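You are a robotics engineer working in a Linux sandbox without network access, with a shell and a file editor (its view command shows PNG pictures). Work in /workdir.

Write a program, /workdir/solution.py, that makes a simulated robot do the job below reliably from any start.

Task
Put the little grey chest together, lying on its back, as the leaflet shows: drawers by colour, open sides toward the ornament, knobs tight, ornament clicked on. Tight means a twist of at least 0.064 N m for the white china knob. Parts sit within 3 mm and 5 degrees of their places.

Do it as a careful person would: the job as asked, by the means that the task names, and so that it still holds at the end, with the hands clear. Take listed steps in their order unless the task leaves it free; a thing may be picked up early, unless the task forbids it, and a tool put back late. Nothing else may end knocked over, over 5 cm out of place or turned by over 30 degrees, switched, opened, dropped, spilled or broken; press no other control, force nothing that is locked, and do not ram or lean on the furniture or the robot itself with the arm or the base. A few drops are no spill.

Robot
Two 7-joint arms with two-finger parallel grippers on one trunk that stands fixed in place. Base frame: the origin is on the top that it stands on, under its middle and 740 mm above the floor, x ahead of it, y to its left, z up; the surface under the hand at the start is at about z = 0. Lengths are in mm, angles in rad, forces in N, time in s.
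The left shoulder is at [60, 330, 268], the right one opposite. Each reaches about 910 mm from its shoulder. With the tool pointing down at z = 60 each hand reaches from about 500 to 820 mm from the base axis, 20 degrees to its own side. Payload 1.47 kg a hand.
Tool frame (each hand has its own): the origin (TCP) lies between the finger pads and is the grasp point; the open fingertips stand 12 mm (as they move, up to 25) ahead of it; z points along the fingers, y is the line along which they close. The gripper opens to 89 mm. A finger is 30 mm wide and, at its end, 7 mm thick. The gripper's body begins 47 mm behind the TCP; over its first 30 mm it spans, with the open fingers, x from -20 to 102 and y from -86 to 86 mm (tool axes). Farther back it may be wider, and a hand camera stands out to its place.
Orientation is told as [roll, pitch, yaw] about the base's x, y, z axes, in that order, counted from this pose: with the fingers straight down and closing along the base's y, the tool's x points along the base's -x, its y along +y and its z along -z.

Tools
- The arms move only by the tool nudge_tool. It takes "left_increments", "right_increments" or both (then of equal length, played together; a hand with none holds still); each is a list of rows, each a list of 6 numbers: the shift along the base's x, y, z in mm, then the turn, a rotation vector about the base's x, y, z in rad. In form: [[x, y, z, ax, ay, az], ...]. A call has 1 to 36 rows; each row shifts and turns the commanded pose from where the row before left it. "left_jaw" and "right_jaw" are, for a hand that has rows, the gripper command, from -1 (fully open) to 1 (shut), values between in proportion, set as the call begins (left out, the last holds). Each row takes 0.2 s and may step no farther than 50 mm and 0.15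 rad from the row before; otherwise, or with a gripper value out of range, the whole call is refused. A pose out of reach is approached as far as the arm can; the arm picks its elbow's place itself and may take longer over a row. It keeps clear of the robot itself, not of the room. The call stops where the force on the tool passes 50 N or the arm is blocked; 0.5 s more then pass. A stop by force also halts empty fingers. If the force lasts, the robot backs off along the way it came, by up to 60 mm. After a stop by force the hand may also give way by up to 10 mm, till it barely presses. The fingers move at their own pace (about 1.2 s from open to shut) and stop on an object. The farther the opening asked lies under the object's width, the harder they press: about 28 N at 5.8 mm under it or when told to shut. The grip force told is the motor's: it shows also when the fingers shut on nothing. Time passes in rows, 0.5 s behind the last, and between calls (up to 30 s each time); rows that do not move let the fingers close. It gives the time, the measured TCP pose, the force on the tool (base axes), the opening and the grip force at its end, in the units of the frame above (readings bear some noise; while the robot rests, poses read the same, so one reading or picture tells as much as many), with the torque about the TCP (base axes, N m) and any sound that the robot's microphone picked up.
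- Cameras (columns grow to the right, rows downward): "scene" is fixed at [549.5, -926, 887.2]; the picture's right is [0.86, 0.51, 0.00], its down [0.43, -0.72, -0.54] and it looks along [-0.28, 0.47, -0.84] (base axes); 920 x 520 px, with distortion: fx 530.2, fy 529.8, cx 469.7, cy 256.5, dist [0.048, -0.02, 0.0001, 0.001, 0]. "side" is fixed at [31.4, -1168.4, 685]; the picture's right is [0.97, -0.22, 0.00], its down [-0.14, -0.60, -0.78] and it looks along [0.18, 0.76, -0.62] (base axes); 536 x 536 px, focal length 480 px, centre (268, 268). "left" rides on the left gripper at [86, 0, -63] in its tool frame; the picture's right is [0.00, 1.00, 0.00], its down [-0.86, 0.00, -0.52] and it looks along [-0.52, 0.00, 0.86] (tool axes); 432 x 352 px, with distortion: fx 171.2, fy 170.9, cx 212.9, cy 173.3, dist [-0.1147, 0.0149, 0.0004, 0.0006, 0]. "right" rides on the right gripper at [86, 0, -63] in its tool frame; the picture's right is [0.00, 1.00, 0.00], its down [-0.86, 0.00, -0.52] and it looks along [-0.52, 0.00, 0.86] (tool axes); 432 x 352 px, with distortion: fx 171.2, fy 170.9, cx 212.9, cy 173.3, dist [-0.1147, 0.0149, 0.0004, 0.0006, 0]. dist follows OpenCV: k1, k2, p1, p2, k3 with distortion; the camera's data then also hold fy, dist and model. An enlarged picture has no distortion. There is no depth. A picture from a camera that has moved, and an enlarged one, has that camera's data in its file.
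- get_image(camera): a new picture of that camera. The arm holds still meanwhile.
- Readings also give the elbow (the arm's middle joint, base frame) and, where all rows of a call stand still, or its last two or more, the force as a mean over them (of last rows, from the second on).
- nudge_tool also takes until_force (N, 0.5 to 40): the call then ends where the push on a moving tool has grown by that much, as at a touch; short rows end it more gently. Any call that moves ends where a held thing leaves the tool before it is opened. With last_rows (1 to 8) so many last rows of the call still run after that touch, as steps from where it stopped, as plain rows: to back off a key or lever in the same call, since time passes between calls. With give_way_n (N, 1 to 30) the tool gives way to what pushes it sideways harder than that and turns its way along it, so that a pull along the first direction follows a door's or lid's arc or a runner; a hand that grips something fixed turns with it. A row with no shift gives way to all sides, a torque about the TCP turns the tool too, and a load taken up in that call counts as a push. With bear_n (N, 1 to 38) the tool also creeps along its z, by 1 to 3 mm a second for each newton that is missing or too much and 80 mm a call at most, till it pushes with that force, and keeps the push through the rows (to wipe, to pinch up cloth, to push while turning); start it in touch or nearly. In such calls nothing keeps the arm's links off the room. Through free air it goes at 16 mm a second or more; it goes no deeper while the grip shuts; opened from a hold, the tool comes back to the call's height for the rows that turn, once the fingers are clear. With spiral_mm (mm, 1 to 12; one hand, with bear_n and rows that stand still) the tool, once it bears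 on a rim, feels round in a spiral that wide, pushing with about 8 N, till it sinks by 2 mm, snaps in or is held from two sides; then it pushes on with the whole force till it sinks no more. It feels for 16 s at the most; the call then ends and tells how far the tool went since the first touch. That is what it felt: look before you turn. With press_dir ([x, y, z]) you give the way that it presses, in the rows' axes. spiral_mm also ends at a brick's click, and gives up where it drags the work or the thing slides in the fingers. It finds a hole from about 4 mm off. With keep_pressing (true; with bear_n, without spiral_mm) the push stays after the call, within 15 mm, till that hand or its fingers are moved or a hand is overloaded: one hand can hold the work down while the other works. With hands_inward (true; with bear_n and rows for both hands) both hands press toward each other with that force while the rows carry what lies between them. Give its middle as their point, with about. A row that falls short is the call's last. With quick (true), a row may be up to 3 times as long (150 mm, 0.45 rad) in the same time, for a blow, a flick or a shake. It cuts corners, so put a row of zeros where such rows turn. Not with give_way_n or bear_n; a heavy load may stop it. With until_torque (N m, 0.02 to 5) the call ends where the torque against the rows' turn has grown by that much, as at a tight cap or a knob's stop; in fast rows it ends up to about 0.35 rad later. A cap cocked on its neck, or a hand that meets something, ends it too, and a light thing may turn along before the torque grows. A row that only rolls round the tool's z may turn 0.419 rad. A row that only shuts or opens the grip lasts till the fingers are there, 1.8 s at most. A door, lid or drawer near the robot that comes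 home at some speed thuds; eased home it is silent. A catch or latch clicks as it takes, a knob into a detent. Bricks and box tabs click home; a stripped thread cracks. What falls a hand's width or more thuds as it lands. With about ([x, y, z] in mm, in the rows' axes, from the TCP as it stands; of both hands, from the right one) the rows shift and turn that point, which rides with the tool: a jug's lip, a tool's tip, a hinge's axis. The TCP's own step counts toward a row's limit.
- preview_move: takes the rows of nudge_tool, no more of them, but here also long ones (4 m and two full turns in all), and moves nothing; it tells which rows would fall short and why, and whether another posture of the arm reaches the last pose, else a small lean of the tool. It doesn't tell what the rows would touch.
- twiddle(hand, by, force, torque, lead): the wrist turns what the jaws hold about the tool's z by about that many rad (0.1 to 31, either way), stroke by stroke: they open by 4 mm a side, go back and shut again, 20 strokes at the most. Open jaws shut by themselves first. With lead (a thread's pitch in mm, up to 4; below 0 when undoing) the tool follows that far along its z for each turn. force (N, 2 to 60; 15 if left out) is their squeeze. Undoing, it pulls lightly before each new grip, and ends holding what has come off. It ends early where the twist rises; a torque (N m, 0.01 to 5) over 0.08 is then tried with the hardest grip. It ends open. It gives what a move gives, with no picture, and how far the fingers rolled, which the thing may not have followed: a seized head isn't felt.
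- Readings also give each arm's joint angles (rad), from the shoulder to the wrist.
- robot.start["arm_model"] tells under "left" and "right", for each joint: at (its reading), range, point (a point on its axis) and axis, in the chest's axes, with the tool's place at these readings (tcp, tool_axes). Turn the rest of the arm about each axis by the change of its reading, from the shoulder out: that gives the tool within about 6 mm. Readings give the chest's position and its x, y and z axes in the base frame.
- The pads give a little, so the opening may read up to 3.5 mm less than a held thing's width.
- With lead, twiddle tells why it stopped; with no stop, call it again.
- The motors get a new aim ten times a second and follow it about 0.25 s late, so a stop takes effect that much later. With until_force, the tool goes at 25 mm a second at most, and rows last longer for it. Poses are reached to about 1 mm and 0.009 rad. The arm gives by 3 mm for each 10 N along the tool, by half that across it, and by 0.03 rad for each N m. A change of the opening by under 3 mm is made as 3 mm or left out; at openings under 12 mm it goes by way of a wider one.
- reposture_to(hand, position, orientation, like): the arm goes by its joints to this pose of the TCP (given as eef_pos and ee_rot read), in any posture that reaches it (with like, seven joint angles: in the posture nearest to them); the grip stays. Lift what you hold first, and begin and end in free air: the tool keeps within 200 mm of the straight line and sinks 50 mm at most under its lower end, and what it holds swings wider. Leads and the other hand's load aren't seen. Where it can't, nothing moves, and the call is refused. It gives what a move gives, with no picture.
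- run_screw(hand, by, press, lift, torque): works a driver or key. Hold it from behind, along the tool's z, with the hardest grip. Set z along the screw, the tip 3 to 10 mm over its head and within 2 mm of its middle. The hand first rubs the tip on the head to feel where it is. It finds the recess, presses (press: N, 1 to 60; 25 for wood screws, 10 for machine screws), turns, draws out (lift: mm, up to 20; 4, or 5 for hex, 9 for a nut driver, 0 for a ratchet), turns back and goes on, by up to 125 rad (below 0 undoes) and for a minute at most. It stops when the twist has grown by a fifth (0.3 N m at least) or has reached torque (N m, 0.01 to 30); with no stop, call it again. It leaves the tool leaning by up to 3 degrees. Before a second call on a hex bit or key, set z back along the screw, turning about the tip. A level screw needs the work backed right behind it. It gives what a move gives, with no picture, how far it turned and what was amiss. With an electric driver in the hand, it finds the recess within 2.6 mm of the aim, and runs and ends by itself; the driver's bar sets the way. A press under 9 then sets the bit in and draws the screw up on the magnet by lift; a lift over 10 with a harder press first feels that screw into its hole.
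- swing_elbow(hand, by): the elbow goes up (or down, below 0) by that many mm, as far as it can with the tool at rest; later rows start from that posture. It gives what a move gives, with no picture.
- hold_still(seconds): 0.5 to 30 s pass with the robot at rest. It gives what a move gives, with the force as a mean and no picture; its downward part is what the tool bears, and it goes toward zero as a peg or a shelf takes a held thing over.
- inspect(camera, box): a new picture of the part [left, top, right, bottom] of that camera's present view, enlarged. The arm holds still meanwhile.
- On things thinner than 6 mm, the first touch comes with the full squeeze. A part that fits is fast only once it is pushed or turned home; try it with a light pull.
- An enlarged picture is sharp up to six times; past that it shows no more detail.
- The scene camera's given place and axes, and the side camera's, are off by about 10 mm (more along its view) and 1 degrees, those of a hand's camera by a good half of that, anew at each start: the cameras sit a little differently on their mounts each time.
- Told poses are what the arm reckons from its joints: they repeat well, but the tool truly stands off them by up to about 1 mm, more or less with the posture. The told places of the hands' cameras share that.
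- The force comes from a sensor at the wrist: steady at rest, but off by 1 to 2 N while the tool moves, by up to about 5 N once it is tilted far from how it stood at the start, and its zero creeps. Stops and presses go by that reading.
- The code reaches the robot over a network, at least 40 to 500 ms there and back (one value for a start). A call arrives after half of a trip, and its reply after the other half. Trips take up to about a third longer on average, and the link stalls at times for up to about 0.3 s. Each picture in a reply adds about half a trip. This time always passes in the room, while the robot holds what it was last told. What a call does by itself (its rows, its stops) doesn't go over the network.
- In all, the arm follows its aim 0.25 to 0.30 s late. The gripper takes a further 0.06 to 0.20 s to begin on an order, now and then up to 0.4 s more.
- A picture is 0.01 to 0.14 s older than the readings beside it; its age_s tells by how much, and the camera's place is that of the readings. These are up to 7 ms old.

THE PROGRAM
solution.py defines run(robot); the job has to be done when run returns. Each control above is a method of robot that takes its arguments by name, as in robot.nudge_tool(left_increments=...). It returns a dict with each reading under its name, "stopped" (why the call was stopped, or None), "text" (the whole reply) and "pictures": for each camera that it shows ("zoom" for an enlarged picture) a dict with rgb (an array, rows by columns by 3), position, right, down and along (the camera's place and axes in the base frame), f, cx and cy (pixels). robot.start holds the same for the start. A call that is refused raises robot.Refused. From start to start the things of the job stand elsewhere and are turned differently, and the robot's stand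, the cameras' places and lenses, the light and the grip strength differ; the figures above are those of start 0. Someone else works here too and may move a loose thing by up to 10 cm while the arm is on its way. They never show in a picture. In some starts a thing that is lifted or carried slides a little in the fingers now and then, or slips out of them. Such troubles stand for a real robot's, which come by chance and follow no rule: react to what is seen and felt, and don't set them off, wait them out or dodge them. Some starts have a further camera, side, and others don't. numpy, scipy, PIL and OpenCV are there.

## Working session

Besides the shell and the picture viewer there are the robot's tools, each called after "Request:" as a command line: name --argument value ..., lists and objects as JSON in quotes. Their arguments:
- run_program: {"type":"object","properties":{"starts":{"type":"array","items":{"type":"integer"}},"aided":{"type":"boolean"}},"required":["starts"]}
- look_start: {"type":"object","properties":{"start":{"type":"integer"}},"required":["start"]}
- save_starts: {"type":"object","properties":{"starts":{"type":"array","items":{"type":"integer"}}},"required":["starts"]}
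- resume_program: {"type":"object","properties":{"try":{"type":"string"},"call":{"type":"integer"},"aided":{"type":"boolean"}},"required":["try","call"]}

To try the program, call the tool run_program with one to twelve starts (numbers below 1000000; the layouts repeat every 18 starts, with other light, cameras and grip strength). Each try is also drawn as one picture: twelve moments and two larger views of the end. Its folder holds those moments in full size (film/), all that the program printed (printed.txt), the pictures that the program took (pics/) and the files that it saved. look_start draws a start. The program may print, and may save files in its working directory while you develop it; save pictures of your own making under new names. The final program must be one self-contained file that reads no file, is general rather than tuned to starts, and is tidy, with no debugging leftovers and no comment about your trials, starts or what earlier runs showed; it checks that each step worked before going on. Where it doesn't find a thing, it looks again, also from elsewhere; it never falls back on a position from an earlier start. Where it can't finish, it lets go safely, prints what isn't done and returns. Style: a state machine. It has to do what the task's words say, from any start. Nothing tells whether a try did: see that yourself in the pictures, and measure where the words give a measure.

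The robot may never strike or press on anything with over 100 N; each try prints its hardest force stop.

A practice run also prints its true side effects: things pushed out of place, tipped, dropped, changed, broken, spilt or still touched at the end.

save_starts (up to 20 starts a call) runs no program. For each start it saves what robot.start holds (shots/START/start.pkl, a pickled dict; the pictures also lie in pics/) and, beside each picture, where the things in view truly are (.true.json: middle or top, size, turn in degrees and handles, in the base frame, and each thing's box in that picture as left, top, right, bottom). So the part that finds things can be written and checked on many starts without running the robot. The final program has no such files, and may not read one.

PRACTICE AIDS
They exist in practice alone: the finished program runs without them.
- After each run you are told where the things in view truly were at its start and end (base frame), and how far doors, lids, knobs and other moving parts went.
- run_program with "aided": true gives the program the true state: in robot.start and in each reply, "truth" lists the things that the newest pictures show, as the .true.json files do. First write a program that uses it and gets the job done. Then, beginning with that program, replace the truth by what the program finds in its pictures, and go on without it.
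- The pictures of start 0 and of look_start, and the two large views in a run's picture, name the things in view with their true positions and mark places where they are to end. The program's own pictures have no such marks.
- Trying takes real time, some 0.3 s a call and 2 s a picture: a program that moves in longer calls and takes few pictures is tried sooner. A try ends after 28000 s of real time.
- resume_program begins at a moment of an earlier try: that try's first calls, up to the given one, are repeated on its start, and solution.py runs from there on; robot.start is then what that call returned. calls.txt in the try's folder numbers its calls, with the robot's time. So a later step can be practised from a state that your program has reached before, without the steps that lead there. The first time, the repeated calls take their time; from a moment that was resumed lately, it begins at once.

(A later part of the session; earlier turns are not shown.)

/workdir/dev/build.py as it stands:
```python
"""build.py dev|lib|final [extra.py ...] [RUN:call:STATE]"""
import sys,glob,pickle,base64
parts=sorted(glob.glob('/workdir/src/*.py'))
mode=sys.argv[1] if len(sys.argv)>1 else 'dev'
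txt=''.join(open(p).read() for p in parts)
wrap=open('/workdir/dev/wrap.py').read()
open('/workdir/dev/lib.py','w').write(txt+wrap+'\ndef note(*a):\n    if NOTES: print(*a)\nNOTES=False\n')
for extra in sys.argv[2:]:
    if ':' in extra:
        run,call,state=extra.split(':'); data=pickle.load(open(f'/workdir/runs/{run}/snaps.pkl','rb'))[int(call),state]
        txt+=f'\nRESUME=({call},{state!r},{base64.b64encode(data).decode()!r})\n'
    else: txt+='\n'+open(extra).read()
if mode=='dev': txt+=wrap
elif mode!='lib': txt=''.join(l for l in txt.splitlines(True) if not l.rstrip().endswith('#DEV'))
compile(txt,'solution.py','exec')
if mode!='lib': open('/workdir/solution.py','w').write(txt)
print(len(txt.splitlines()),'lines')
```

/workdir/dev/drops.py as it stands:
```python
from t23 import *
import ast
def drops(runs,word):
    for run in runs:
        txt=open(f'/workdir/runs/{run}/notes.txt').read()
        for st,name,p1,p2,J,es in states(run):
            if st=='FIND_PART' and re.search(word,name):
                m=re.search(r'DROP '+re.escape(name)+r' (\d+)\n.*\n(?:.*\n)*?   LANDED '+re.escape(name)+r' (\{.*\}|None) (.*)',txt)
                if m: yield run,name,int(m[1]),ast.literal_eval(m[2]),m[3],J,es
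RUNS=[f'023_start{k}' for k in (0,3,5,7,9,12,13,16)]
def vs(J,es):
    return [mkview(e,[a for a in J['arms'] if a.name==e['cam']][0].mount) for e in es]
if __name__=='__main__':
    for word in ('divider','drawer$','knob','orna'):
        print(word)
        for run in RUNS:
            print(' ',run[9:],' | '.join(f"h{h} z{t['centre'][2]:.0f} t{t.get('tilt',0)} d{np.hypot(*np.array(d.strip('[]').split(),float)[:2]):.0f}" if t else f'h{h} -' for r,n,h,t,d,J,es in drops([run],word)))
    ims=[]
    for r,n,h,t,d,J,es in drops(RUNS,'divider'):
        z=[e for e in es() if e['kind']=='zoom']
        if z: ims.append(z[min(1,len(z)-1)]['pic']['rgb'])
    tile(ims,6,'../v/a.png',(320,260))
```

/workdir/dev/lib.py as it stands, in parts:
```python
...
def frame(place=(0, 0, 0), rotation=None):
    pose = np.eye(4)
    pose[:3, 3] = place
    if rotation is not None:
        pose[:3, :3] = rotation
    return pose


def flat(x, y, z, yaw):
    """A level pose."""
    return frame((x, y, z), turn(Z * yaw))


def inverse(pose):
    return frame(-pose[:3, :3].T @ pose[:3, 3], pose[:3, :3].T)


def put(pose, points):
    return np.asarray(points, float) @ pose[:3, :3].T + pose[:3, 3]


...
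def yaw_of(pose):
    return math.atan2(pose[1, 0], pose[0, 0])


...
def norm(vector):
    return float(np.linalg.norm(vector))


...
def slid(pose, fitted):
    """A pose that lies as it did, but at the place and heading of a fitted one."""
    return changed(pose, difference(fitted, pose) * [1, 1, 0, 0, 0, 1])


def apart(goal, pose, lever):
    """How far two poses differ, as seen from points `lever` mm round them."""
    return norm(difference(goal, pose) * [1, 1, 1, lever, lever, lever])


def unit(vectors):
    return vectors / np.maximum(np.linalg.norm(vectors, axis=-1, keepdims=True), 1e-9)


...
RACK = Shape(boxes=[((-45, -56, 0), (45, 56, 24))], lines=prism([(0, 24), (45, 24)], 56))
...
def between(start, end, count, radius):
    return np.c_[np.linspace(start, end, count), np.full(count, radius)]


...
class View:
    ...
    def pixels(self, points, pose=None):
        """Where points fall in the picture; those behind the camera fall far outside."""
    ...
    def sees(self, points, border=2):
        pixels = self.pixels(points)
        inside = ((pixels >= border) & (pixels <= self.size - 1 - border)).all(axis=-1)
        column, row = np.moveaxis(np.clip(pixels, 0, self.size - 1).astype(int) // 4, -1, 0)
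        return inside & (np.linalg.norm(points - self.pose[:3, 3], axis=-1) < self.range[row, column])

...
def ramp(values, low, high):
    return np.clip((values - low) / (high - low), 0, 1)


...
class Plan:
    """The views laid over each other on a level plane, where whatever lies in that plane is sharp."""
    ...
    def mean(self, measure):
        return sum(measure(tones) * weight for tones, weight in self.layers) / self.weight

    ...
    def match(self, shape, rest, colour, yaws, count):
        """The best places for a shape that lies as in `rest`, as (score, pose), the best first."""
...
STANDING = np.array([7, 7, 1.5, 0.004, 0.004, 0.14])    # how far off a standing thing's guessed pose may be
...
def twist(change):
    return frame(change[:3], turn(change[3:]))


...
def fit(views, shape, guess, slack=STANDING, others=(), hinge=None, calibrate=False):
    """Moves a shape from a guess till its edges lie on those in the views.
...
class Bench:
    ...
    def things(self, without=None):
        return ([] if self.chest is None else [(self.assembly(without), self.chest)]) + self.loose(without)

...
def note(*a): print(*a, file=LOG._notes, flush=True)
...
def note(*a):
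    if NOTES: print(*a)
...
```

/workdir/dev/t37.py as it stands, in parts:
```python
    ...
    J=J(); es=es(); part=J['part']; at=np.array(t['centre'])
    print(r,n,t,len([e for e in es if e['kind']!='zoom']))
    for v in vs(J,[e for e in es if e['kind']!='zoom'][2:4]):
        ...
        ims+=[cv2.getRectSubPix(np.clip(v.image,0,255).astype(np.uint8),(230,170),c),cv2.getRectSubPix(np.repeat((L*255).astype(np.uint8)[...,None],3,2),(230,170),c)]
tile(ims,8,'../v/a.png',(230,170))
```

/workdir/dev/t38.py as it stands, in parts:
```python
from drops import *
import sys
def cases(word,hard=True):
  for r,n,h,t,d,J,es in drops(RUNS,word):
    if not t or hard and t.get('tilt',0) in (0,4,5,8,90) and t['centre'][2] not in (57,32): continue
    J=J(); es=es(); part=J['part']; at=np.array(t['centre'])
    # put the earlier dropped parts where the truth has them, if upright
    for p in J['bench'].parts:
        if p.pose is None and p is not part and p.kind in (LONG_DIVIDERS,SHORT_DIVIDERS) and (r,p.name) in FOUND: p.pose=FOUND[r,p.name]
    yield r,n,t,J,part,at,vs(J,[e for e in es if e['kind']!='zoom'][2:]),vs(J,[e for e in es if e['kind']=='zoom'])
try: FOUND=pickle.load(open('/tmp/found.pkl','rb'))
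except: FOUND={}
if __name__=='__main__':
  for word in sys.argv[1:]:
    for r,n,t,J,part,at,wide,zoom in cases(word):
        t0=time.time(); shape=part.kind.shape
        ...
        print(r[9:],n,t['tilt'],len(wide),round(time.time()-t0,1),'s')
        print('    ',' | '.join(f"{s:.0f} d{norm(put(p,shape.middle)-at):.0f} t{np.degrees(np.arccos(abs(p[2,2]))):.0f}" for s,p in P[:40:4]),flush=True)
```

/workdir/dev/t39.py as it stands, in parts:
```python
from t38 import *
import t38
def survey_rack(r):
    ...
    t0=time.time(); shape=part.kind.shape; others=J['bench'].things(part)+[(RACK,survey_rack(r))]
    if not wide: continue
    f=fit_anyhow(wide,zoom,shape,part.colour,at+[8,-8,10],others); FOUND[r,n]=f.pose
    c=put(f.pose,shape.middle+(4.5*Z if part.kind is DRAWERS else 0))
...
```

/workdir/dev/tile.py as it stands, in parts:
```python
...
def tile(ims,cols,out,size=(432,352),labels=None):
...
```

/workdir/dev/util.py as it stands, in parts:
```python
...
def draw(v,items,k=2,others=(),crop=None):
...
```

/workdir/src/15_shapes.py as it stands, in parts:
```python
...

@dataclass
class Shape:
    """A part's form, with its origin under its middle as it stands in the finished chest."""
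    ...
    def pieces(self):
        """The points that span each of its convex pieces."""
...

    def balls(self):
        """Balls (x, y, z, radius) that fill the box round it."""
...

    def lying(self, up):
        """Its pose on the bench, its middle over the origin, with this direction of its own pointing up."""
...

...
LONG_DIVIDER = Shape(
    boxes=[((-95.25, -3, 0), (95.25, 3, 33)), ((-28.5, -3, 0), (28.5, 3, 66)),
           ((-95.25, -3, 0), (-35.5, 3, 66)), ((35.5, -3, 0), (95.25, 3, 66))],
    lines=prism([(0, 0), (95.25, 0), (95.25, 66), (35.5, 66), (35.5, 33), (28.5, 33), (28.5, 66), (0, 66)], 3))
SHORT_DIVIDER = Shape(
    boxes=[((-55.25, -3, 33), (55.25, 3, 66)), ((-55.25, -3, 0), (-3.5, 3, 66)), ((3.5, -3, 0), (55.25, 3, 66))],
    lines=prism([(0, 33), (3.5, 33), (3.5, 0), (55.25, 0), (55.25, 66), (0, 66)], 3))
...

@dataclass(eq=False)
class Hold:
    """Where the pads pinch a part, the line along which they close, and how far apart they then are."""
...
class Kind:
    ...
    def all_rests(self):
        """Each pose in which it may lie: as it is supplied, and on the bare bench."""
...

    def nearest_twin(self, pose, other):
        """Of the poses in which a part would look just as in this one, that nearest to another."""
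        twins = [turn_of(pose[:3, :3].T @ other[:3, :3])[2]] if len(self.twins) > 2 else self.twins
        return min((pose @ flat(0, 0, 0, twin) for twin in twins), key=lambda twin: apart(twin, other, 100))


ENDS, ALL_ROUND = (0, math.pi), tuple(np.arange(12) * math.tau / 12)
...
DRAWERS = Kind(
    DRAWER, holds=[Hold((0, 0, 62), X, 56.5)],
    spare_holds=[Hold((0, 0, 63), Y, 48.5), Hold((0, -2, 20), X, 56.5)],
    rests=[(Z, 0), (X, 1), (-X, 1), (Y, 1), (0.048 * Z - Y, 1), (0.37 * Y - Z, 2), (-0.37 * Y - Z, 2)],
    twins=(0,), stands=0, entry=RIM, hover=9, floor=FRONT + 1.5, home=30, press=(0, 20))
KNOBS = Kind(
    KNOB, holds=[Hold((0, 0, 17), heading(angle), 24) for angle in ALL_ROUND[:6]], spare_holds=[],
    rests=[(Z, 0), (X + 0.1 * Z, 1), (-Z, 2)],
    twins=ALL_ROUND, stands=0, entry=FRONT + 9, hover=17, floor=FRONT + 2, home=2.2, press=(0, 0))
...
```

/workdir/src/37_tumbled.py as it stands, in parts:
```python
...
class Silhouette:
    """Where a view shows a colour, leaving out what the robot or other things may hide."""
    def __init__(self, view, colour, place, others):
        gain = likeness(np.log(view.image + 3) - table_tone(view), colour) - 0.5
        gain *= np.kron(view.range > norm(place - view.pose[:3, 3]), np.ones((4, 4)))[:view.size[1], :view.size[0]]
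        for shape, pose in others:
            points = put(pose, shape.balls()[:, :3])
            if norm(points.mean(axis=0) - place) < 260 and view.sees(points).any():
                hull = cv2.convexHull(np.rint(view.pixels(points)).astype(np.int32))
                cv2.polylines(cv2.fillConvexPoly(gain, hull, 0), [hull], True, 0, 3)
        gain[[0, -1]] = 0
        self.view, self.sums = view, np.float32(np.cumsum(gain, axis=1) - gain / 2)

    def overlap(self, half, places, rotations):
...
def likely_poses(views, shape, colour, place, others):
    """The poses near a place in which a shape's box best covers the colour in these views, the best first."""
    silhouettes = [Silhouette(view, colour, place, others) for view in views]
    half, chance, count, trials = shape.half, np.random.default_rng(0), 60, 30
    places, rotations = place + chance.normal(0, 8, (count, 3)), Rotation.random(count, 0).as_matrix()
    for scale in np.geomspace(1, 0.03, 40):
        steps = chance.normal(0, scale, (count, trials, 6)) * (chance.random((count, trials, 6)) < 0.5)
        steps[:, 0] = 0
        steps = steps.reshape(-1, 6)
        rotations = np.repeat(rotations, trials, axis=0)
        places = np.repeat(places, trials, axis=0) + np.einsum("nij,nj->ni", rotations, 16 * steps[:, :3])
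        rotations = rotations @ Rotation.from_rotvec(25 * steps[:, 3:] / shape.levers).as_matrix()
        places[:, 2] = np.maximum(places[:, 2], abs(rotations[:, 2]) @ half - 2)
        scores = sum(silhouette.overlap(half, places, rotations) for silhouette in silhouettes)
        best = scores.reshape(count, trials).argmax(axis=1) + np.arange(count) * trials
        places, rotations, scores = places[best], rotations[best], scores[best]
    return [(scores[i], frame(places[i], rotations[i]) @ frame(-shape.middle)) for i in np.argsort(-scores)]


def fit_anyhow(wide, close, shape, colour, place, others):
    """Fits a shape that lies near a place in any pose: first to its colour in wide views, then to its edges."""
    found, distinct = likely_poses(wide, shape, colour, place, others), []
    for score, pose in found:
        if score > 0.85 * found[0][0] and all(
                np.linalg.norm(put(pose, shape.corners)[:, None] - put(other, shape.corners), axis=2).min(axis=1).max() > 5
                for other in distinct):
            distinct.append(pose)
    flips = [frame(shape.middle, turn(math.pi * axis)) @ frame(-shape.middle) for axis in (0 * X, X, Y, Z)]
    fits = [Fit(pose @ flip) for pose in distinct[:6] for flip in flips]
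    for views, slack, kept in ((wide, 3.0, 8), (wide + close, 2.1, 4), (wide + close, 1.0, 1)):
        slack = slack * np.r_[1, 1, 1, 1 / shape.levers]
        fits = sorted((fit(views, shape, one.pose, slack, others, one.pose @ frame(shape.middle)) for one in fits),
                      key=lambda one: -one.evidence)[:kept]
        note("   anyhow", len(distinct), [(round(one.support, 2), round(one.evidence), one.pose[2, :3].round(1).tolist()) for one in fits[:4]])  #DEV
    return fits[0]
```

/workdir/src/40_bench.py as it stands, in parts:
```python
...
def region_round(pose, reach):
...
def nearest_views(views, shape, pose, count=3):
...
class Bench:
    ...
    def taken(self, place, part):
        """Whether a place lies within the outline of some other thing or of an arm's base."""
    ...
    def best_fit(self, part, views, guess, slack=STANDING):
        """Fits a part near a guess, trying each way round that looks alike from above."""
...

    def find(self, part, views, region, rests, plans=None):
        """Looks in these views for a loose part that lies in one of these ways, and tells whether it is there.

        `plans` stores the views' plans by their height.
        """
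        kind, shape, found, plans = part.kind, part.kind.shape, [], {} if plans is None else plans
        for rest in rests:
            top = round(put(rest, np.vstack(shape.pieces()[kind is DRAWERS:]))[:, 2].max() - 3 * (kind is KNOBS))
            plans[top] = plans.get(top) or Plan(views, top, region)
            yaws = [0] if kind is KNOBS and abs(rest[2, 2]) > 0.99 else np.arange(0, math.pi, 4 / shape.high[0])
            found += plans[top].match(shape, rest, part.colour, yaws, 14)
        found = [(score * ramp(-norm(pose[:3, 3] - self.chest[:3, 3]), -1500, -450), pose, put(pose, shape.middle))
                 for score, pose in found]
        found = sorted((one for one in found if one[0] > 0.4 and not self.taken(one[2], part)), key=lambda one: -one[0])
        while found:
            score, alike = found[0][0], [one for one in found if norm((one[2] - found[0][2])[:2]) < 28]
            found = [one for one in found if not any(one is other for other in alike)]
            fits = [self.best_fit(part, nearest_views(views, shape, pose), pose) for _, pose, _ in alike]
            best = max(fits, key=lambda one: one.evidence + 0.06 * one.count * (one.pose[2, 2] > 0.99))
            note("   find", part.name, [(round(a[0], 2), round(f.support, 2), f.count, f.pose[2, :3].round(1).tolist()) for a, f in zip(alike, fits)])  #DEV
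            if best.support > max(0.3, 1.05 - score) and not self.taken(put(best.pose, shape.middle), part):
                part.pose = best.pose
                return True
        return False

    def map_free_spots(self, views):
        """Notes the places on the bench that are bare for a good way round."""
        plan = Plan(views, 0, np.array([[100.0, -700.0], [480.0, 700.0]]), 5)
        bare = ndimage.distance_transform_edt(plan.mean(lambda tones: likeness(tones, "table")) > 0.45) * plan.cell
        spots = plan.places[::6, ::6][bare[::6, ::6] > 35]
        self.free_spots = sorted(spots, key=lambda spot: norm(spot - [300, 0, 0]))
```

```bash
cd /workdir; python - <<'E'
from dev.ed import *
sub('37_tumbled.py','''        places[:, 2] = np.maximum(places[:, 2], abs(rotations[:, 2]) @ half - 2)
''','''        lying = abs(rotations[:, 2]) @ half
        places = np.c_[np.clip(places[:, :2], place[:2] - 45, place[:2] + 45), np.clip(places[:, 2], lying - 2, lying + 28)]
''')
E
python dev/build.py lib; cd dev; cat > t40.py <<'E'
from t38 import *
from t39f import survey_rack
lib.NOTES=True
ims=[]
for r,n,t,J,part,at,wide,zoom in cases('divider',True):
    if (r[9:],n[:5]) not in (('3','long '),('16','right')): continue
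    shape=part.kind.shape; others=J['bench'].things(part)+[(RACK,survey_rack(r))]
    P=likely_poses(wide,shape,part.colour,at+[8,-8,10],others)
    print('    ',' | '.join(f"{s:.0f} d{norm(put(p,shape.middle)-at):.0f} t{np.degrees(np.arccos(abs(p[2,2]))):.0f}" for s,p in P[:40:4]),flush=True)
    f=fit_anyhow(wide,zoom,shape,part.colour,at+[8,-8,10],others)
    for v in wide:
        S=Silhouette(v,part.colour,at,others); g=np.diff(S.sums,axis=1,prepend=0); c=tuple(map(float,v.pixels(at)))
        ims+=[cv2.getRectSubPix(draw(v,[(shape,f.pose),others[-1]],2,others),(460,340),(c[0]*2,c[1]*2)),cv2.getRectSubPix(np.repeat(np.clip(g*250+128,0,255).astype(np.uint8)[...,None],3,2),(230,170),c)]
tile(ims,4,'../v/a.png',(400,296))
E
head -6 t39.py | tail -5 > /tmp/x; (echo "from t38 import *"; sed -n 3,7p t39.py) > t39f.py; OMP_NUM_THREADS=1 python t40.py
```

```text
1870 lines
     9582 d102 t86 | 9030 d1 t71 | 9029 d2 t71 | 9027 d1 t71 | 9025 d1 t71 | 9024 d1 t71 | 9023 d1 t71 | 9021 d1 t71 | 9019 d0 t71 | 9017 d1 t71
   anyhow 2 [(0.87, 211, [-0.1, -0.9, -0.4]), (0.87, 209, [0.1, 0.9, -0.4]), (0.72, 134, [0.1, -0.9, 0.4]), (0.72, 134, [-0.1, 0.9, 0.4])]
   anyhow 2 [(0.85, 470, [0.1, 0.9, -0.4]), (0.85, 470, [-0.1, -0.9, -0.4]), (0.69, 287, [-0.1, 0.9, 0.4]), (0.69, 287, [0.1, -0.9, 0.4])]
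   anyhow 2 [(0.85, 471, [-0.1, -0.9, -0.4])]
     936 d18 t32 | 890 d24 t41 | 867 d24 t85 | 764 d13 t34 | 729 d18 t78 | 691 d29 t46 | 646 d7 t52 | 608 d31 t29 | 588 d29 t87 | 540 d17 t29
   anyhow 10 [(0.4, -10, [0.1, -0.4, 0.9]), (0.38, -11, [-0.1, 0.8, 0.6]), (0.38, -11, [0.1, -0.8, 0.6]), (0.36, -16, [0.1, 0.8, -0.6])]
   anyhow 10 [(0.33, -77, [0.2, -0.3, 0.9]), (0.33, -77, [-0.2, 0.3, 0.9]), (0.32, -77, [0.2, -0.8, 0.5]), (0.32, -77, [-0.2, 0.8, 0.5])]
   anyhow 10 [(0.33, -73, [0.2, -0.8, 0.5])]
```

View /workdir/v/a.png

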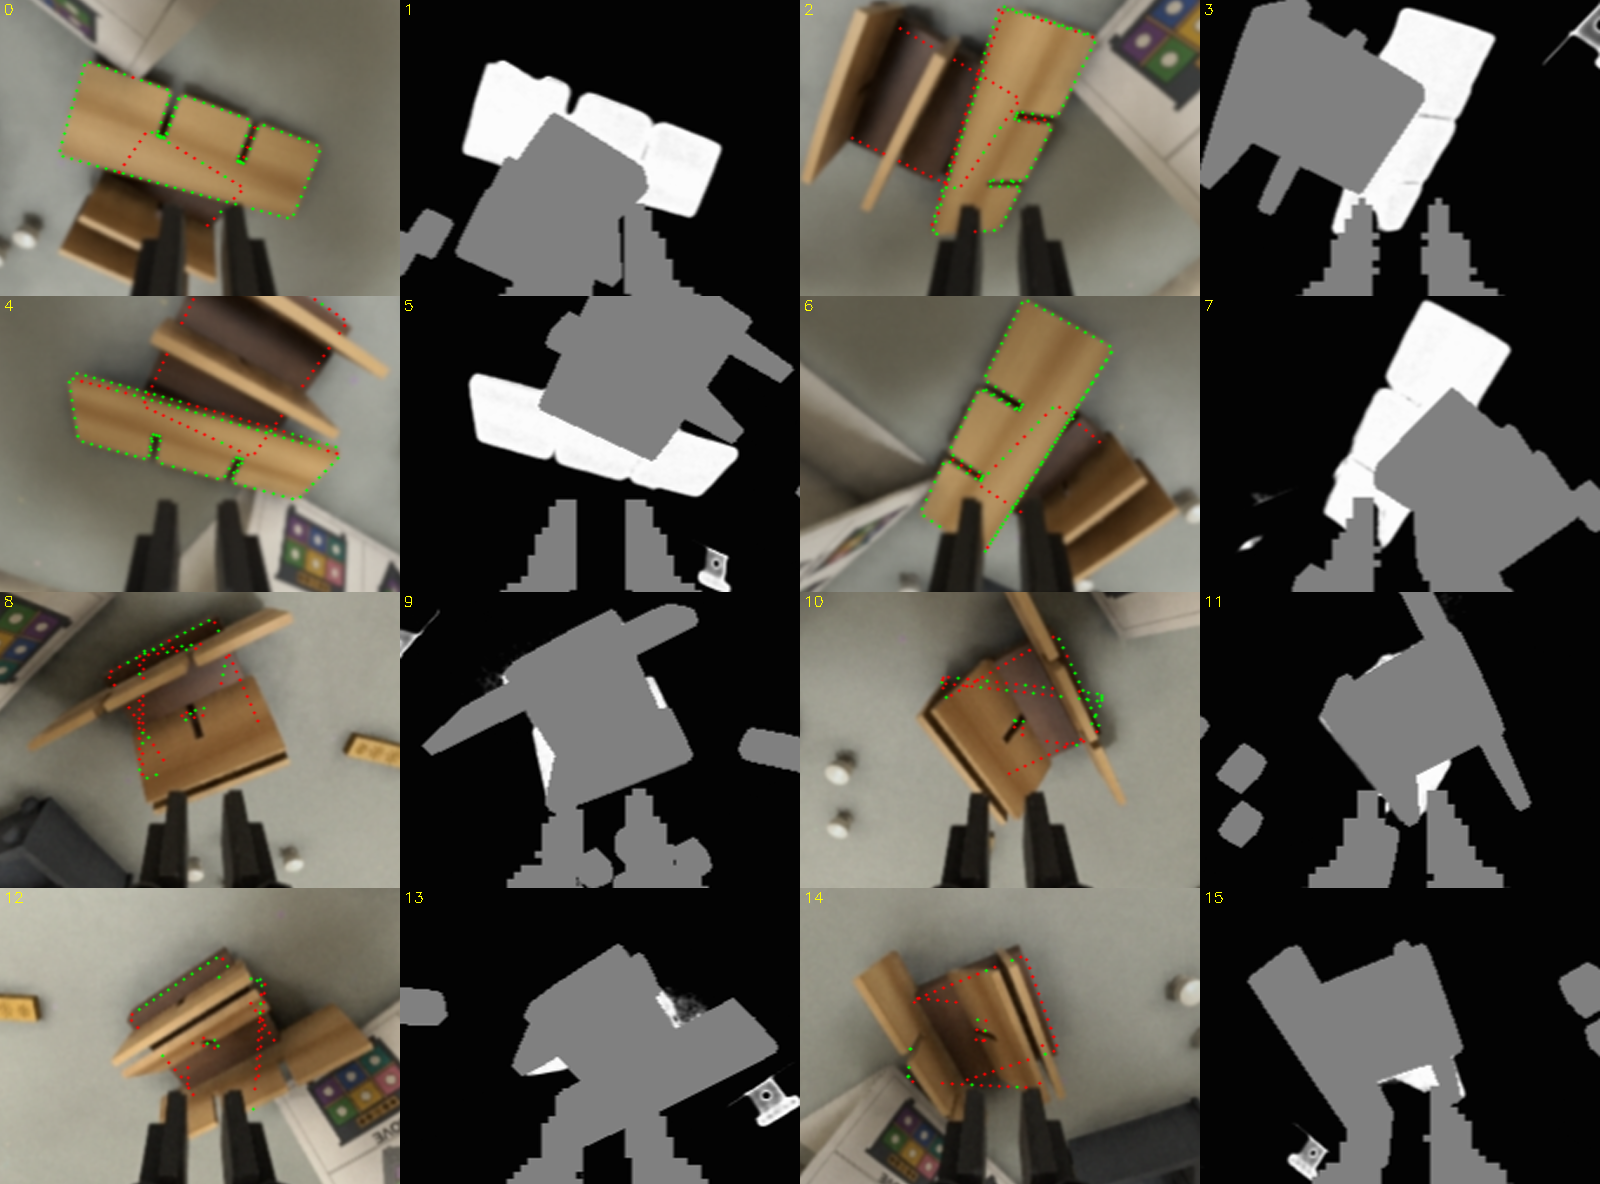

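```bash
cd /workdir; python - <<'E'
from dev.ed import *
between('37_tumbled.py','''        for shape, pose in others:
            points''','''        gain[[0, -1]] = 0''','''        for shape, pose in others:
            points = put(pose, shape.balls()[:, :3])
            if norm(points.mean(axis=0) - place) < 260 and view.sees(points).any():
                hull, covered = cv2.convexHull(np.rint(view.pixels(points)).astype(np.int32)), np.zeros(gain.shape)
                covered = cv2.polylines(cv2.fillConvexPoly(covered, hull, 1), [hull], True, 1, 2) > 0
                alike = colour == "wood" and shape in (LONG_DIVIDER, SHORT_DIVIDER)
                gain[covered] = 0 if alike else np.maximum(gain[covered], -0.15)
''')
sub('15_shapes.py','''@dataclass
class Shape:''','''@dataclass(eq=False)
class Shape:''')
E
grep -n "gain\[\[0" src/37_tumbled.py; python dev/build.py lib; cd dev; sed -i 's/f=fit_anyhow(wide,zoom/f=fit_anyhow(wide,zoom/' t39.py; python - <<'E'
import re
s=open('t38.py').read()
s=s.replace("if e['kind']!='zoom'][2:])","if e['kind']!='zoom'])")
open('t38.py','w').write(s)
s=open('t39.py').read()
s=s.replace("    if not wide: continue\n","    if len(wide)<3 or 'drawer' in n and len(wide)>5 and t.get('tilt',0) in (0,90): continue\n    wide=[v for v in wide if v.sees(at[None])[0]]\n")
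open('t39.py','w').write(s)
E
rm /tmp/found.pkl; export OMP_NUM_THREADS=1; (python t39.py 'divider' > /tmp/a.txt &  python t39.py 'drawer$' all > /tmp/b.txt; wait); cat /tmp/a.txt /tmp/b.txt
```

```text
22:        gain[[0, -1]] = 0
1872 lines
0 long divider true t 43 fit t 42 yaw -101.0 -101 d [-0.3  0.3  0.2] sup 0.88 6 9 s
0 right short divider true t 8 fit t 68 yaw -101.0 80 d [ 18.   -4.5 -12.7] sup 0.51 6 8 s
3 long divider true t 112 fit t 111 yaw -79.0 -79 d [-0.2 -1.2  0.5] sup 0.86 6 5 s
3 right short divider true t 4 fit t 4 yaw -91.0 -92 d [ 0.2 -0.7  0.7] sup 0.77 6 9 s
3 left short divider true t 0 fit t 0 yaw -92.0 88 d [-0.1 -1.2  0.4] sup 0.8 6 8 s
5 long divider true t 5 fit t 5 yaw -99.0 80 d [-1.5 -0.5  0.3] sup 0.81 6 10 s
5 right short divider true t 8 fit t 10 yaw -99.0 -100 d [-2.  -0.2  5.4] sup 0.62 6 9 s
5 left short divider true t 8 fit t 7 yaw -99.0 80 d [-0.7 -0.2  0.2] sup 0.8 6 7 s
7 long divider true t 0 fit t 0 yaw -101.0 -101 d [-0.3  0.4  0.7] sup 0.88 6 7 s
7 right short divider true t 0 fit t 0 yaw -102.0 78 d [ 0.1 -0.5  0.3] sup 0.81 6 7 s
7 left short divider true t 0 fit t 0 yaw -102.0 -102 d [0.2 0.5 0.4] sup 0.66 6 9 s
9 long divider true t 43 fit t 43 yaw -88.0 92 d [ 0.5 -1.6  0.7] sup 0.81 6 9 s
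9 left short divider true t 8 fit t 84 yaw -88.0 144 d [-37.3  36.5 -16.2] sup 0.23 6 9 s
12 long divider true t 43 fit t 43 yaw -69.0 111 d [0.8 0.7 0.4] sup 0.83 6 9 s
12 right short divider true t 0 fit t 0 yaw -69.0 111 d [1.5 1.2 0.8] sup 0.83 6 10 s
13 long divider true t 0 fit t 0 yaw -89.0 91 d [ 0.4 -0.6  0.4] sup 0.9 6 7 s
13 right short divider true t 0 fit t 1 yaw -89.0 -89 d [ 0.4 -1.   0.7] sup 0.81 6 10 s
13 left short divider true t 4 fit t 3 yaw -88.0 -89 d [ 0.7 -0.8  0.7] sup 0.77 6 9 s
16 long divider true t 4 fit t 4 yaw -103.0 77 d [ 0.5 -1.5  0.8] sup 0.88 6 10 s
16 right short divider true t 36 fit t 40 yaw -103.0 -103 d [-3.2 -0.8  4.5] sup 0.68 6 8 s
3 yellow drawer true t 90 fit t 90 yaw -139.0 -139 d [ 0.6 -0.3  0.7] sup 0.91 3 5 s
3 purple drawer true t 90 fit t 90 yaw -112.0 -112 d [ 0.3 -0.6  0.8] sup 0.72 5 6 s
5 yellow drawer true t 90 fit t 90 yaw 173.0 93 d [ 0.  -0.4  0.4] sup 0.71 5 7 s
5 blue drawer true t 0 fit t 1 yaw 165.0 165 d [-0.2 -1.  -0.3] sup 0.75 5 7 s
7 yellow drawer true t 90 fit t 90 yaw 82.0 -24 d [-1.1 -1.2  0.3] sup 0.87 3 5 s
7 purple drawer true t 0 fit t 0 yaw -15.0 -15 d [-0.8 -0.  -0.1] sup 0.78 5 6 s
7 blue drawer true t 0 fit t 1 yaw 93.0 93 d [ 0.5 -0.4 -0.2] sup 0.73 5 6 s
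9 green drawer true t 83 fit t 83 yaw -17.0 -17 d [ 0.6 -0.3  1.1] sup 0.7 6 9 s
12 yellow drawer true t 0 fit t 1 yaw 58.0 58 d [ 0.3  0.7 -0.7] sup 0.92 3 4 s
12 blue drawer true t 90 fit t 90 yaw 81.0 -60 d [ 0.2 -0.  -0.1] sup 0.8 3 4 s
13 yellow drawer true t 42 fit t 42 yaw 62.0 62 d [-0.2 -0.7  0.6] sup 0.64 6 9 s
16 yellow drawer true t 87 fit t 87 yaw 118.0 112 d [-0.   0.9  2.5] sup 0.41 2 3 s
```

```bash
cd /workdir; python - <<'E'
from dev.ed import *
between('37_tumbled.py','def fit_anyhow','    return fits[0]','''def inside(points, things, margin):
    """Whether any of the points lies in the box round one of the things."""
    return any((abs(put(inverse(pose), points) - shape.middle) < shape.half + margin).all(axis=-1).any()
               for shape, pose in things)


def fit_anyhow(wide, close, shape, colour, guess, others):
    """Fits a shape that lies near a guess in any pose: first to its colour in wide views, then to its edges."""
    found, distinct = likely_poses(wide, shape, colour, put(guess, shape.middle), others), [guess]
    for score, pose in found:
        corners = put(pose, shape.corners)[:, None]
        if score > 0.85 * found[0][0] and all(
                np.linalg.norm(corners - put(other, shape.corners), axis=2).min(axis=1).max() > 5 for other in distinct):
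            distinct.append(pose)

    def varied(pose, changes):
        return [pose @ frame(shape.middle) @ twist(change) @ frame(-shape.middle) for change in changes]

    def refit(views, poses, slack):
        fits = [fit(views, shape, pose, slack * step, others, pose @ frame(shape.middle)) for pose in poses]
        fits = sorted(fits, key=lambda one: (inside(put(one.pose, shape.middle), solid, 2), -one.evidence))
        note("   anyhow", len(distinct), [(round(one.support, 2), round(one.evidence), one.pose[2, :3].round(1).tolist()) for one in fits[:4]])  #DEV
        return fits

    solid, step = [thing for thing in others if thing[0] in (LONG_DIVIDER, SHORT_DIVIDER)], np.r_[1, 1, 1, 1 / shape.levers]
    flips, jolts = math.pi * np.eye(6)[[3, 4, 5]], np.random.default_rng(0).normal(0, 3, (8, 6)) * step
    fits = refit(wide, [flipped for pose in distinct[:7] for flipped in [pose] + varied(pose, flips)], 3)
    fits = refit(wide, [one.pose for one in fits[:6]] + varied(fits[0].pose, jolts), 3)
    fits = refit(wide + close, [one.pose for one in fits[:3]] + varied(fits[0].pose, flips), 2.1)
    return refit(wide + close, [fits[0].pose], 1)[0]
''')
s=open('src/37_tumbled.py').read().replace('''[0]
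    return fits[0]''','[0]'); open('src/37_tumbled.py','w').write(s)
sub('15_shapes.py','rests=[(Z, 0), (X + 0.1 * Z, 1), (-Z, 2)]','rests=[(Z, 0), (X + 0.26 * Z, 1), (X, 1), (-Z, 2)]',
'''    def nearest_twin(''','''    def nearest_rest(self, pose):
        """Of the ways it may lie, that nearest to a pose."""
        return max(self.rests, key=lambda rest: unit(rest[0]) @ pose[2, :3])

    def nearest_twin(''')
between('40_bench.py','    def find(self, part','    def map_free_spots','''    def candidates(self, part, views, region, rests, plans, if_taken):
        """The places where these views may show a loose part in one of these rests, as (score, fit), the best first.

        `plans` stores the views' plans by their height. Where some other thing lies, a score is multiplied by `if_taken`.
        """
        kind, shape, found = part.kind, part.kind.shape, []
        for rest in rests:
            top = round(put(rest, np.vstack(shape.pieces()[kind is DRAWERS:]))[:, 2].max() - 3 * (kind is KNOBS))
            plans[top] = plans.get(top) or Plan(views, top, region)
            yaws = [0] if kind is KNOBS and abs(rest[2, 2]) > 0.99 else np.arange(0, math.pi, 4 / shape.high[0])
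            for score, pose in plans[top].match(shape, rest, part.colour, yaws, 14):
                place = put(pose, shape.middle)
                score *= ramp(-norm(place - self.chest[:3, 3]), -1500, -450) * (if_taken if self.taken(place, part) else 1)
                found += [(score, pose, place)] if score > 0.4 else []
        found.sort(key=lambda one: -one[0])
        while found:
            alike = [one for one in found if norm((one[2] - found[0][2])[:2]) < 28]
            found = [one for one in found if not any(one is other for other in alike)]
            fits = [self.best_fit(part, nearest_views(views, shape, pose), pose) for _, pose, _ in alike]
            note("   find", part.name, [(round(a[0], 2), round(f.support, 2), f.count, f.pose[2, :3].round(1).tolist()) for a, f in zip(alike, fits)])  #DEV
            yield alike[0][0], max(fits, key=lambda one: one.evidence + 0.06 * one.count * (one.pose[2, 2] > 0.99))

    def find(self, part, views, region, rests, plans):
        """Looks in these views for a loose part that lies in one of these rests, and tells whether it is there."""
        for score, best in self.candidates(part, views, region, rests, plans, 0):
            if best.support > max(0.3, 1.05 - score) and not self.taken(put(best.pose, part.kind.shape.middle), part):
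                part.pose = best.pose
                return True
        return False

    def make_out(self, part, wide, close, guess):
        """Finds just how a part lies near a guess, from wide and enlarged views, and tells whether it is there."""
        kind, shape, others = part.kind, part.kind.shape, self.things(part)
        place = put(guess, shape.middle)
        if kind is KNOBS:
            guesses = [flat(*place[:2], 0, yaw) @ rest for rest in kind.all_rests()
                       for yaw in ALL_ROUND[:1 if abs(rest[2, 2]) > 0.99 else 6]]
            fits = [self.best_fit(part, wide + close, pose, STANDING * [0.6, 0.6, 1, 1, 1, 1.5]) for pose in guesses]
            note("   knob", [(round(one.support, 2), round(one.evidence), one.pose[2, :3].round(1).tolist()) for one in sorted(fits, key=lambda one: -one.evidence)[:4]])  #DEV
            best = max(fits, key=lambda one: one.evidence)
        else:
            best = fit_anyhow(wide, close, shape, part.colour, guess, others)
            place, rest = put(best.pose, shape.middle), shape.lying(kind.nearest_rest(best.pose)[0])
            resting = slid(flat(*place[:2], 0, yaw_of(best.pose @ inverse(rest))) @ rest, best.pose)
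            best.pose = resting if apart(resting, best.pose, 60) < 3 else best.pose
        twins = [thing for thing in others if thing[0] is shape]
        if best.support < 0.52 or inside(put(best.pose, shape.middle), twins, -2):
            return False
        part.pose = best.pose
        return True

''')
E
tail -12 src/37_tumbled.py; python dev/build.py lib; cd dev; cat > t41.py <<'E'
from t38 import *
from t39f import survey_rack
lib.NOTES=len(sys.argv)>2
for r,n,h,t,d,J,es in drops(RUNS,sys.argv[1]):
    J=J(); es=es(); part=J['part']; bench=J['bench']; shape=part.kind.shape
    if not t: continue
    at=np.array(t['centre']); last=frame(at-np.array(d.strip('[]').split(),float))
    W=vs(J,[e for e in es if e['kind']!='zoom']); zoom=vs(J,[e for e in es if e['kind']=='zoom']); t0=time.time()
    C=list(itertools.islice(bench.candidates(part,W[:2],region_round(last,260),part.kind.all_rests(),{},.6),6))
    k=[i for i,(s,f) in enumerate(C) if norm((put(f.pose,shape.middle)-at)[:2])<25]
    if not k or not zoom: print(r[9:],n[:8],'not a candidate',at,t.get('tilt'),len(zoom),[round(s,2) for s,f in C]); continue
    s,f=C[k[0]]; wide=[v for v in W if v.sees(at[None])[0]]
    ok=bench.make_out(part,wide,zoom,f.pose)
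    print(r[9:],n[:8],'rank',k[0],round(s,2),round(f.support,2),'true',t.get('tilt',0),t['yaw'],'fit',ok and (round(np.degrees(np.arccos(np.clip(part.pose[2,2],-1,1)))),(put(part.pose,shape.middle)-at).round(1).tolist()),len(wide),round(time.time()-t0),'s',flush=True)
E
export OMP_NUM_THREADS=1; (python t41.py "(green|yellow|pink).*knob" > /tmp/a.txt &  python t41.py "(purple|blue|teal).*knob" > /tmp/b.txt; wait); cat /tmp/a.txt /tmp/b.txt
```

```text
    def refit(views, poses, slack):
        fits = [fit(views, shape, pose, slack * step, others, pose @ frame(shape.middle)) for pose in poses]
        fits = sorted(fits, key=lambda one: (inside(put(one.pose, shape.middle), solid, 2), -one.evidence))
        note("   anyhow", len(distinct), [(round(one.support, 2), round(one.evidence), one.pose[2, :3].round(1).tolist()) for one in fits[:4]])  #DEV
        return fits

    solid, step = [thing for thing in others if thing[0] in (LONG_DIVIDER, SHORT_DIVIDER)], np.r_[1, 1, 1, 1 / shape.levers]
    flips, jolts = math.pi * np.eye(6)[[3, 4, 5]], np.random.default_rng(0).normal(0, 3, (8, 6)) * step
    fits = refit(wide, [flipped for pose in distinct[:7] for flipped in [pose] + varied(pose, flips)], 3)
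    fits = refit(wide, [one.pose for one in fits[:6]] + varied(fits[0].pose, jolts), 3)
    fits = refit(wide + close, [one.pose for one in fits[:3]] + varied(fits[0].pose, flips), 2.1)
    return refit(wide + close, [fits[0].pose], 1)[0]
1916 lines
0 green dr rank 0 0.91 0.79 true 0 -46.0 fit (0, [-0.4, -0.2, -0.5]) 6 5 s
0 yellow d rank 0 0.94 0.77 true 0 -124.0 fit (0, [-0.7, 0.2, -0.5]) 6 5 s
0 pink dra not a candidate [ 240. -366.   13.] 180 3 [0.93, 0.89, 0.56, 0.56, 0.56, 0.46]
3 green dr rank 0 0.94 0.8 true 0 13.0 fit (0, [-0.3, -0.2, -0.5]) 6 5 s
3 yellow d rank 0 0.84 0.69 true 180 108.0 fit (180, [-1.1, -1.4, -0.5]) 6 4 s
3 pink dra rank 2 0.79 0.71 true 180 -141.0 fit (180, [-1.0, -0.7, -0.5]) 6 4 s
5 green dr rank 0 0.65 0.74 true 77 79.0 fit (75, [0.8, -1.3, 0.2]) 4 3 s
5 yellow d rank 0 0.93 0.77 true 0 178.0 fit (0, [-1.1, -0.3, -0.5]) 6 4 s
5 pink dra rank 5 0.51 0.58 true 74 -115.0 fit (75, [-1.2, -1.3, 1.2]) 3 3 s
7 green dr rank 0 0.93 0.85 true 0 -76.0 fit (0, [-0.1, 0.1, -0.5]) 6 5 s
7 yellow d rank 1 0.6 0.51 true 74 93.0 fit (75, [0.5, -0.2, 1.2]) 6 4 s
7 pink dra rank 1 0.66 0.75 true 76 0.0 fit (75, [0.2, 0.6, 0.2]) 6 5 s
9 green dr rank 0 0.57 0.61 true 74 -40.0 fit (75, [1.2, -1.3, 1.2]) 5 5 s
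9 pink dra rank 0 0.77 0.77 true 180 147.0 fit (180, [-0.5, -0.9, -0.5]) 6 5 s
12 green dr rank 0 0.59 0.73 true 74 -90.0 fit (75, [1.3, 0.4, 1.2]) 5 5 s
12 yellow d rank 0 0.63 0.65 true 74 -116.0 fit False 6 6 s
12 pink dra rank 0 0.93 0.77 true 0 74.0 fit (0, [1.5, 1.1, -0.5]) 6 6 s
13 green dr rank 0 0.93 0.71 true 0 141.0 fit (0, [-0.7, -0.9, -0.5]) 5 5 s
13 yellow d rank 1 0.82 0.79 true 180 -124.0 fit (180, [-0.3, -1.2, -0.5]) 6 5 s
13 pink dra rank 2 0.63 0.63 true 90 -169.0 fit (90, [0.2, -1.2, -0.1]) 6 5 s
16 green dr rank 0 0.62 0.6 true 74 -137.0 fit (75, [0.5, -1.4, 1.2]) 5 4 s
16 yellow d rank 1 0.61 0.7 true 180 160.0 fit (180, [-0.6, -2.0, -0.5]) 3 2 s
16 pink dra rank 1 0.56 0.66 true 77 -137.0 fit (75, [-0.1, -1.0, 1.2]) 3 2 s
0 purple d rank 1 0.92 0.78 true 0 74.0 fit (0, [-0.8, -0.6, -0.5]) 6 5 s
0 blue dra rank 2 0.77 0.68 true 180 -131.0 fit (180, [-0.5, -0.3, -0.5]) 6 5 s
0 teal dra rank 3 0.59 0.72 true 180 78.0 fit (180, [-0.8, -0.5, -0.5]) 5 4 s
3 purple d rank 2 0.83 0.77 true 180 -115.0 fit (180, [-0.8, -1.3, -0.5]) 6 4 s
3 blue dra rank 1 0.92 0.86 true 0 28.0 fit (0, [-1.3, -1.0, -0.5]) 6 4 s
3 teal dra rank 4 0.59 0.61 true 90 76.0 fit (90, [-0.8, -0.8, -0.1]) 3 2 s
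5 purple d rank 1 0.7 0.66 true 74 -107.0 fit (75, [-0.1, -0.6, 1.2]) 6 4 s
5 blue dra rank 1 0.92 0.74 true 0 -67.0 fit (0, [-0.8, -1.1, -0.5]) 5 3 s
5 teal dra rank 1 0.85 0.8 true 0 -174.0 fit (0, [0.1, -0.7, -0.5]) 6 5 s
7 purple d rank 2 0.52 0.62 true 76 13.0 fit (75, [-0.7, 0.6, 0.2]) 6 4 s
7 blue dra rank 1 0.69 0.65 true 180 127.0 fit (180, [-1.1, -0.1, -0.5]) 6 5 s
7 teal dra rank 2 0.68 0.67 true 74 -66.0 fit (75, [0.1, 0.1, 1.2]) 6 5 s
9 purple d rank 0 0.91 0.69 true 0 -138.0 fit (0, [0.3, -1.5, -0.5]) 5 5 s
9 blue dra rank 1 0.84 0.7 true 180 41.0 fit (180, [1.1, -0.1, -0.5]) 4 5 s
9 teal dra rank 3 0.55 0.56 true 90 -60.0 fit (90, [-0.2, 0.5, -0.1]) 6 5 s
12 purple d rank 5 0.49 0.64 true 90 -105.0 fit (90, [1.7, 1.2, -0.1]) 6 6 s
12 teal dra rank 2 0.82 0.74 true 180 135.0 fit (180, [0.8, -0.9, -0.5]) 6 5 s
13 purple d not a candidate [ 133. -355.   13.] 180 2 [0.92, 0.8, 0.59, 0.56, 0.55]
13 teal dra rank 1 0.93 0.86 true 0 -24.0 fit (0, [-0.2, -1.1, -0.5]) 6 5 s
16 purple d rank 0 0.79 0.75 true 180 161.0 fit (180, [0.5, -1.9, -0.5]) 5 4 s
16 teal dra rank 0 0.76 0.64 true 180 109.0 fit (180, [0.3, -1.5, -0.5]) 3 2 s
```

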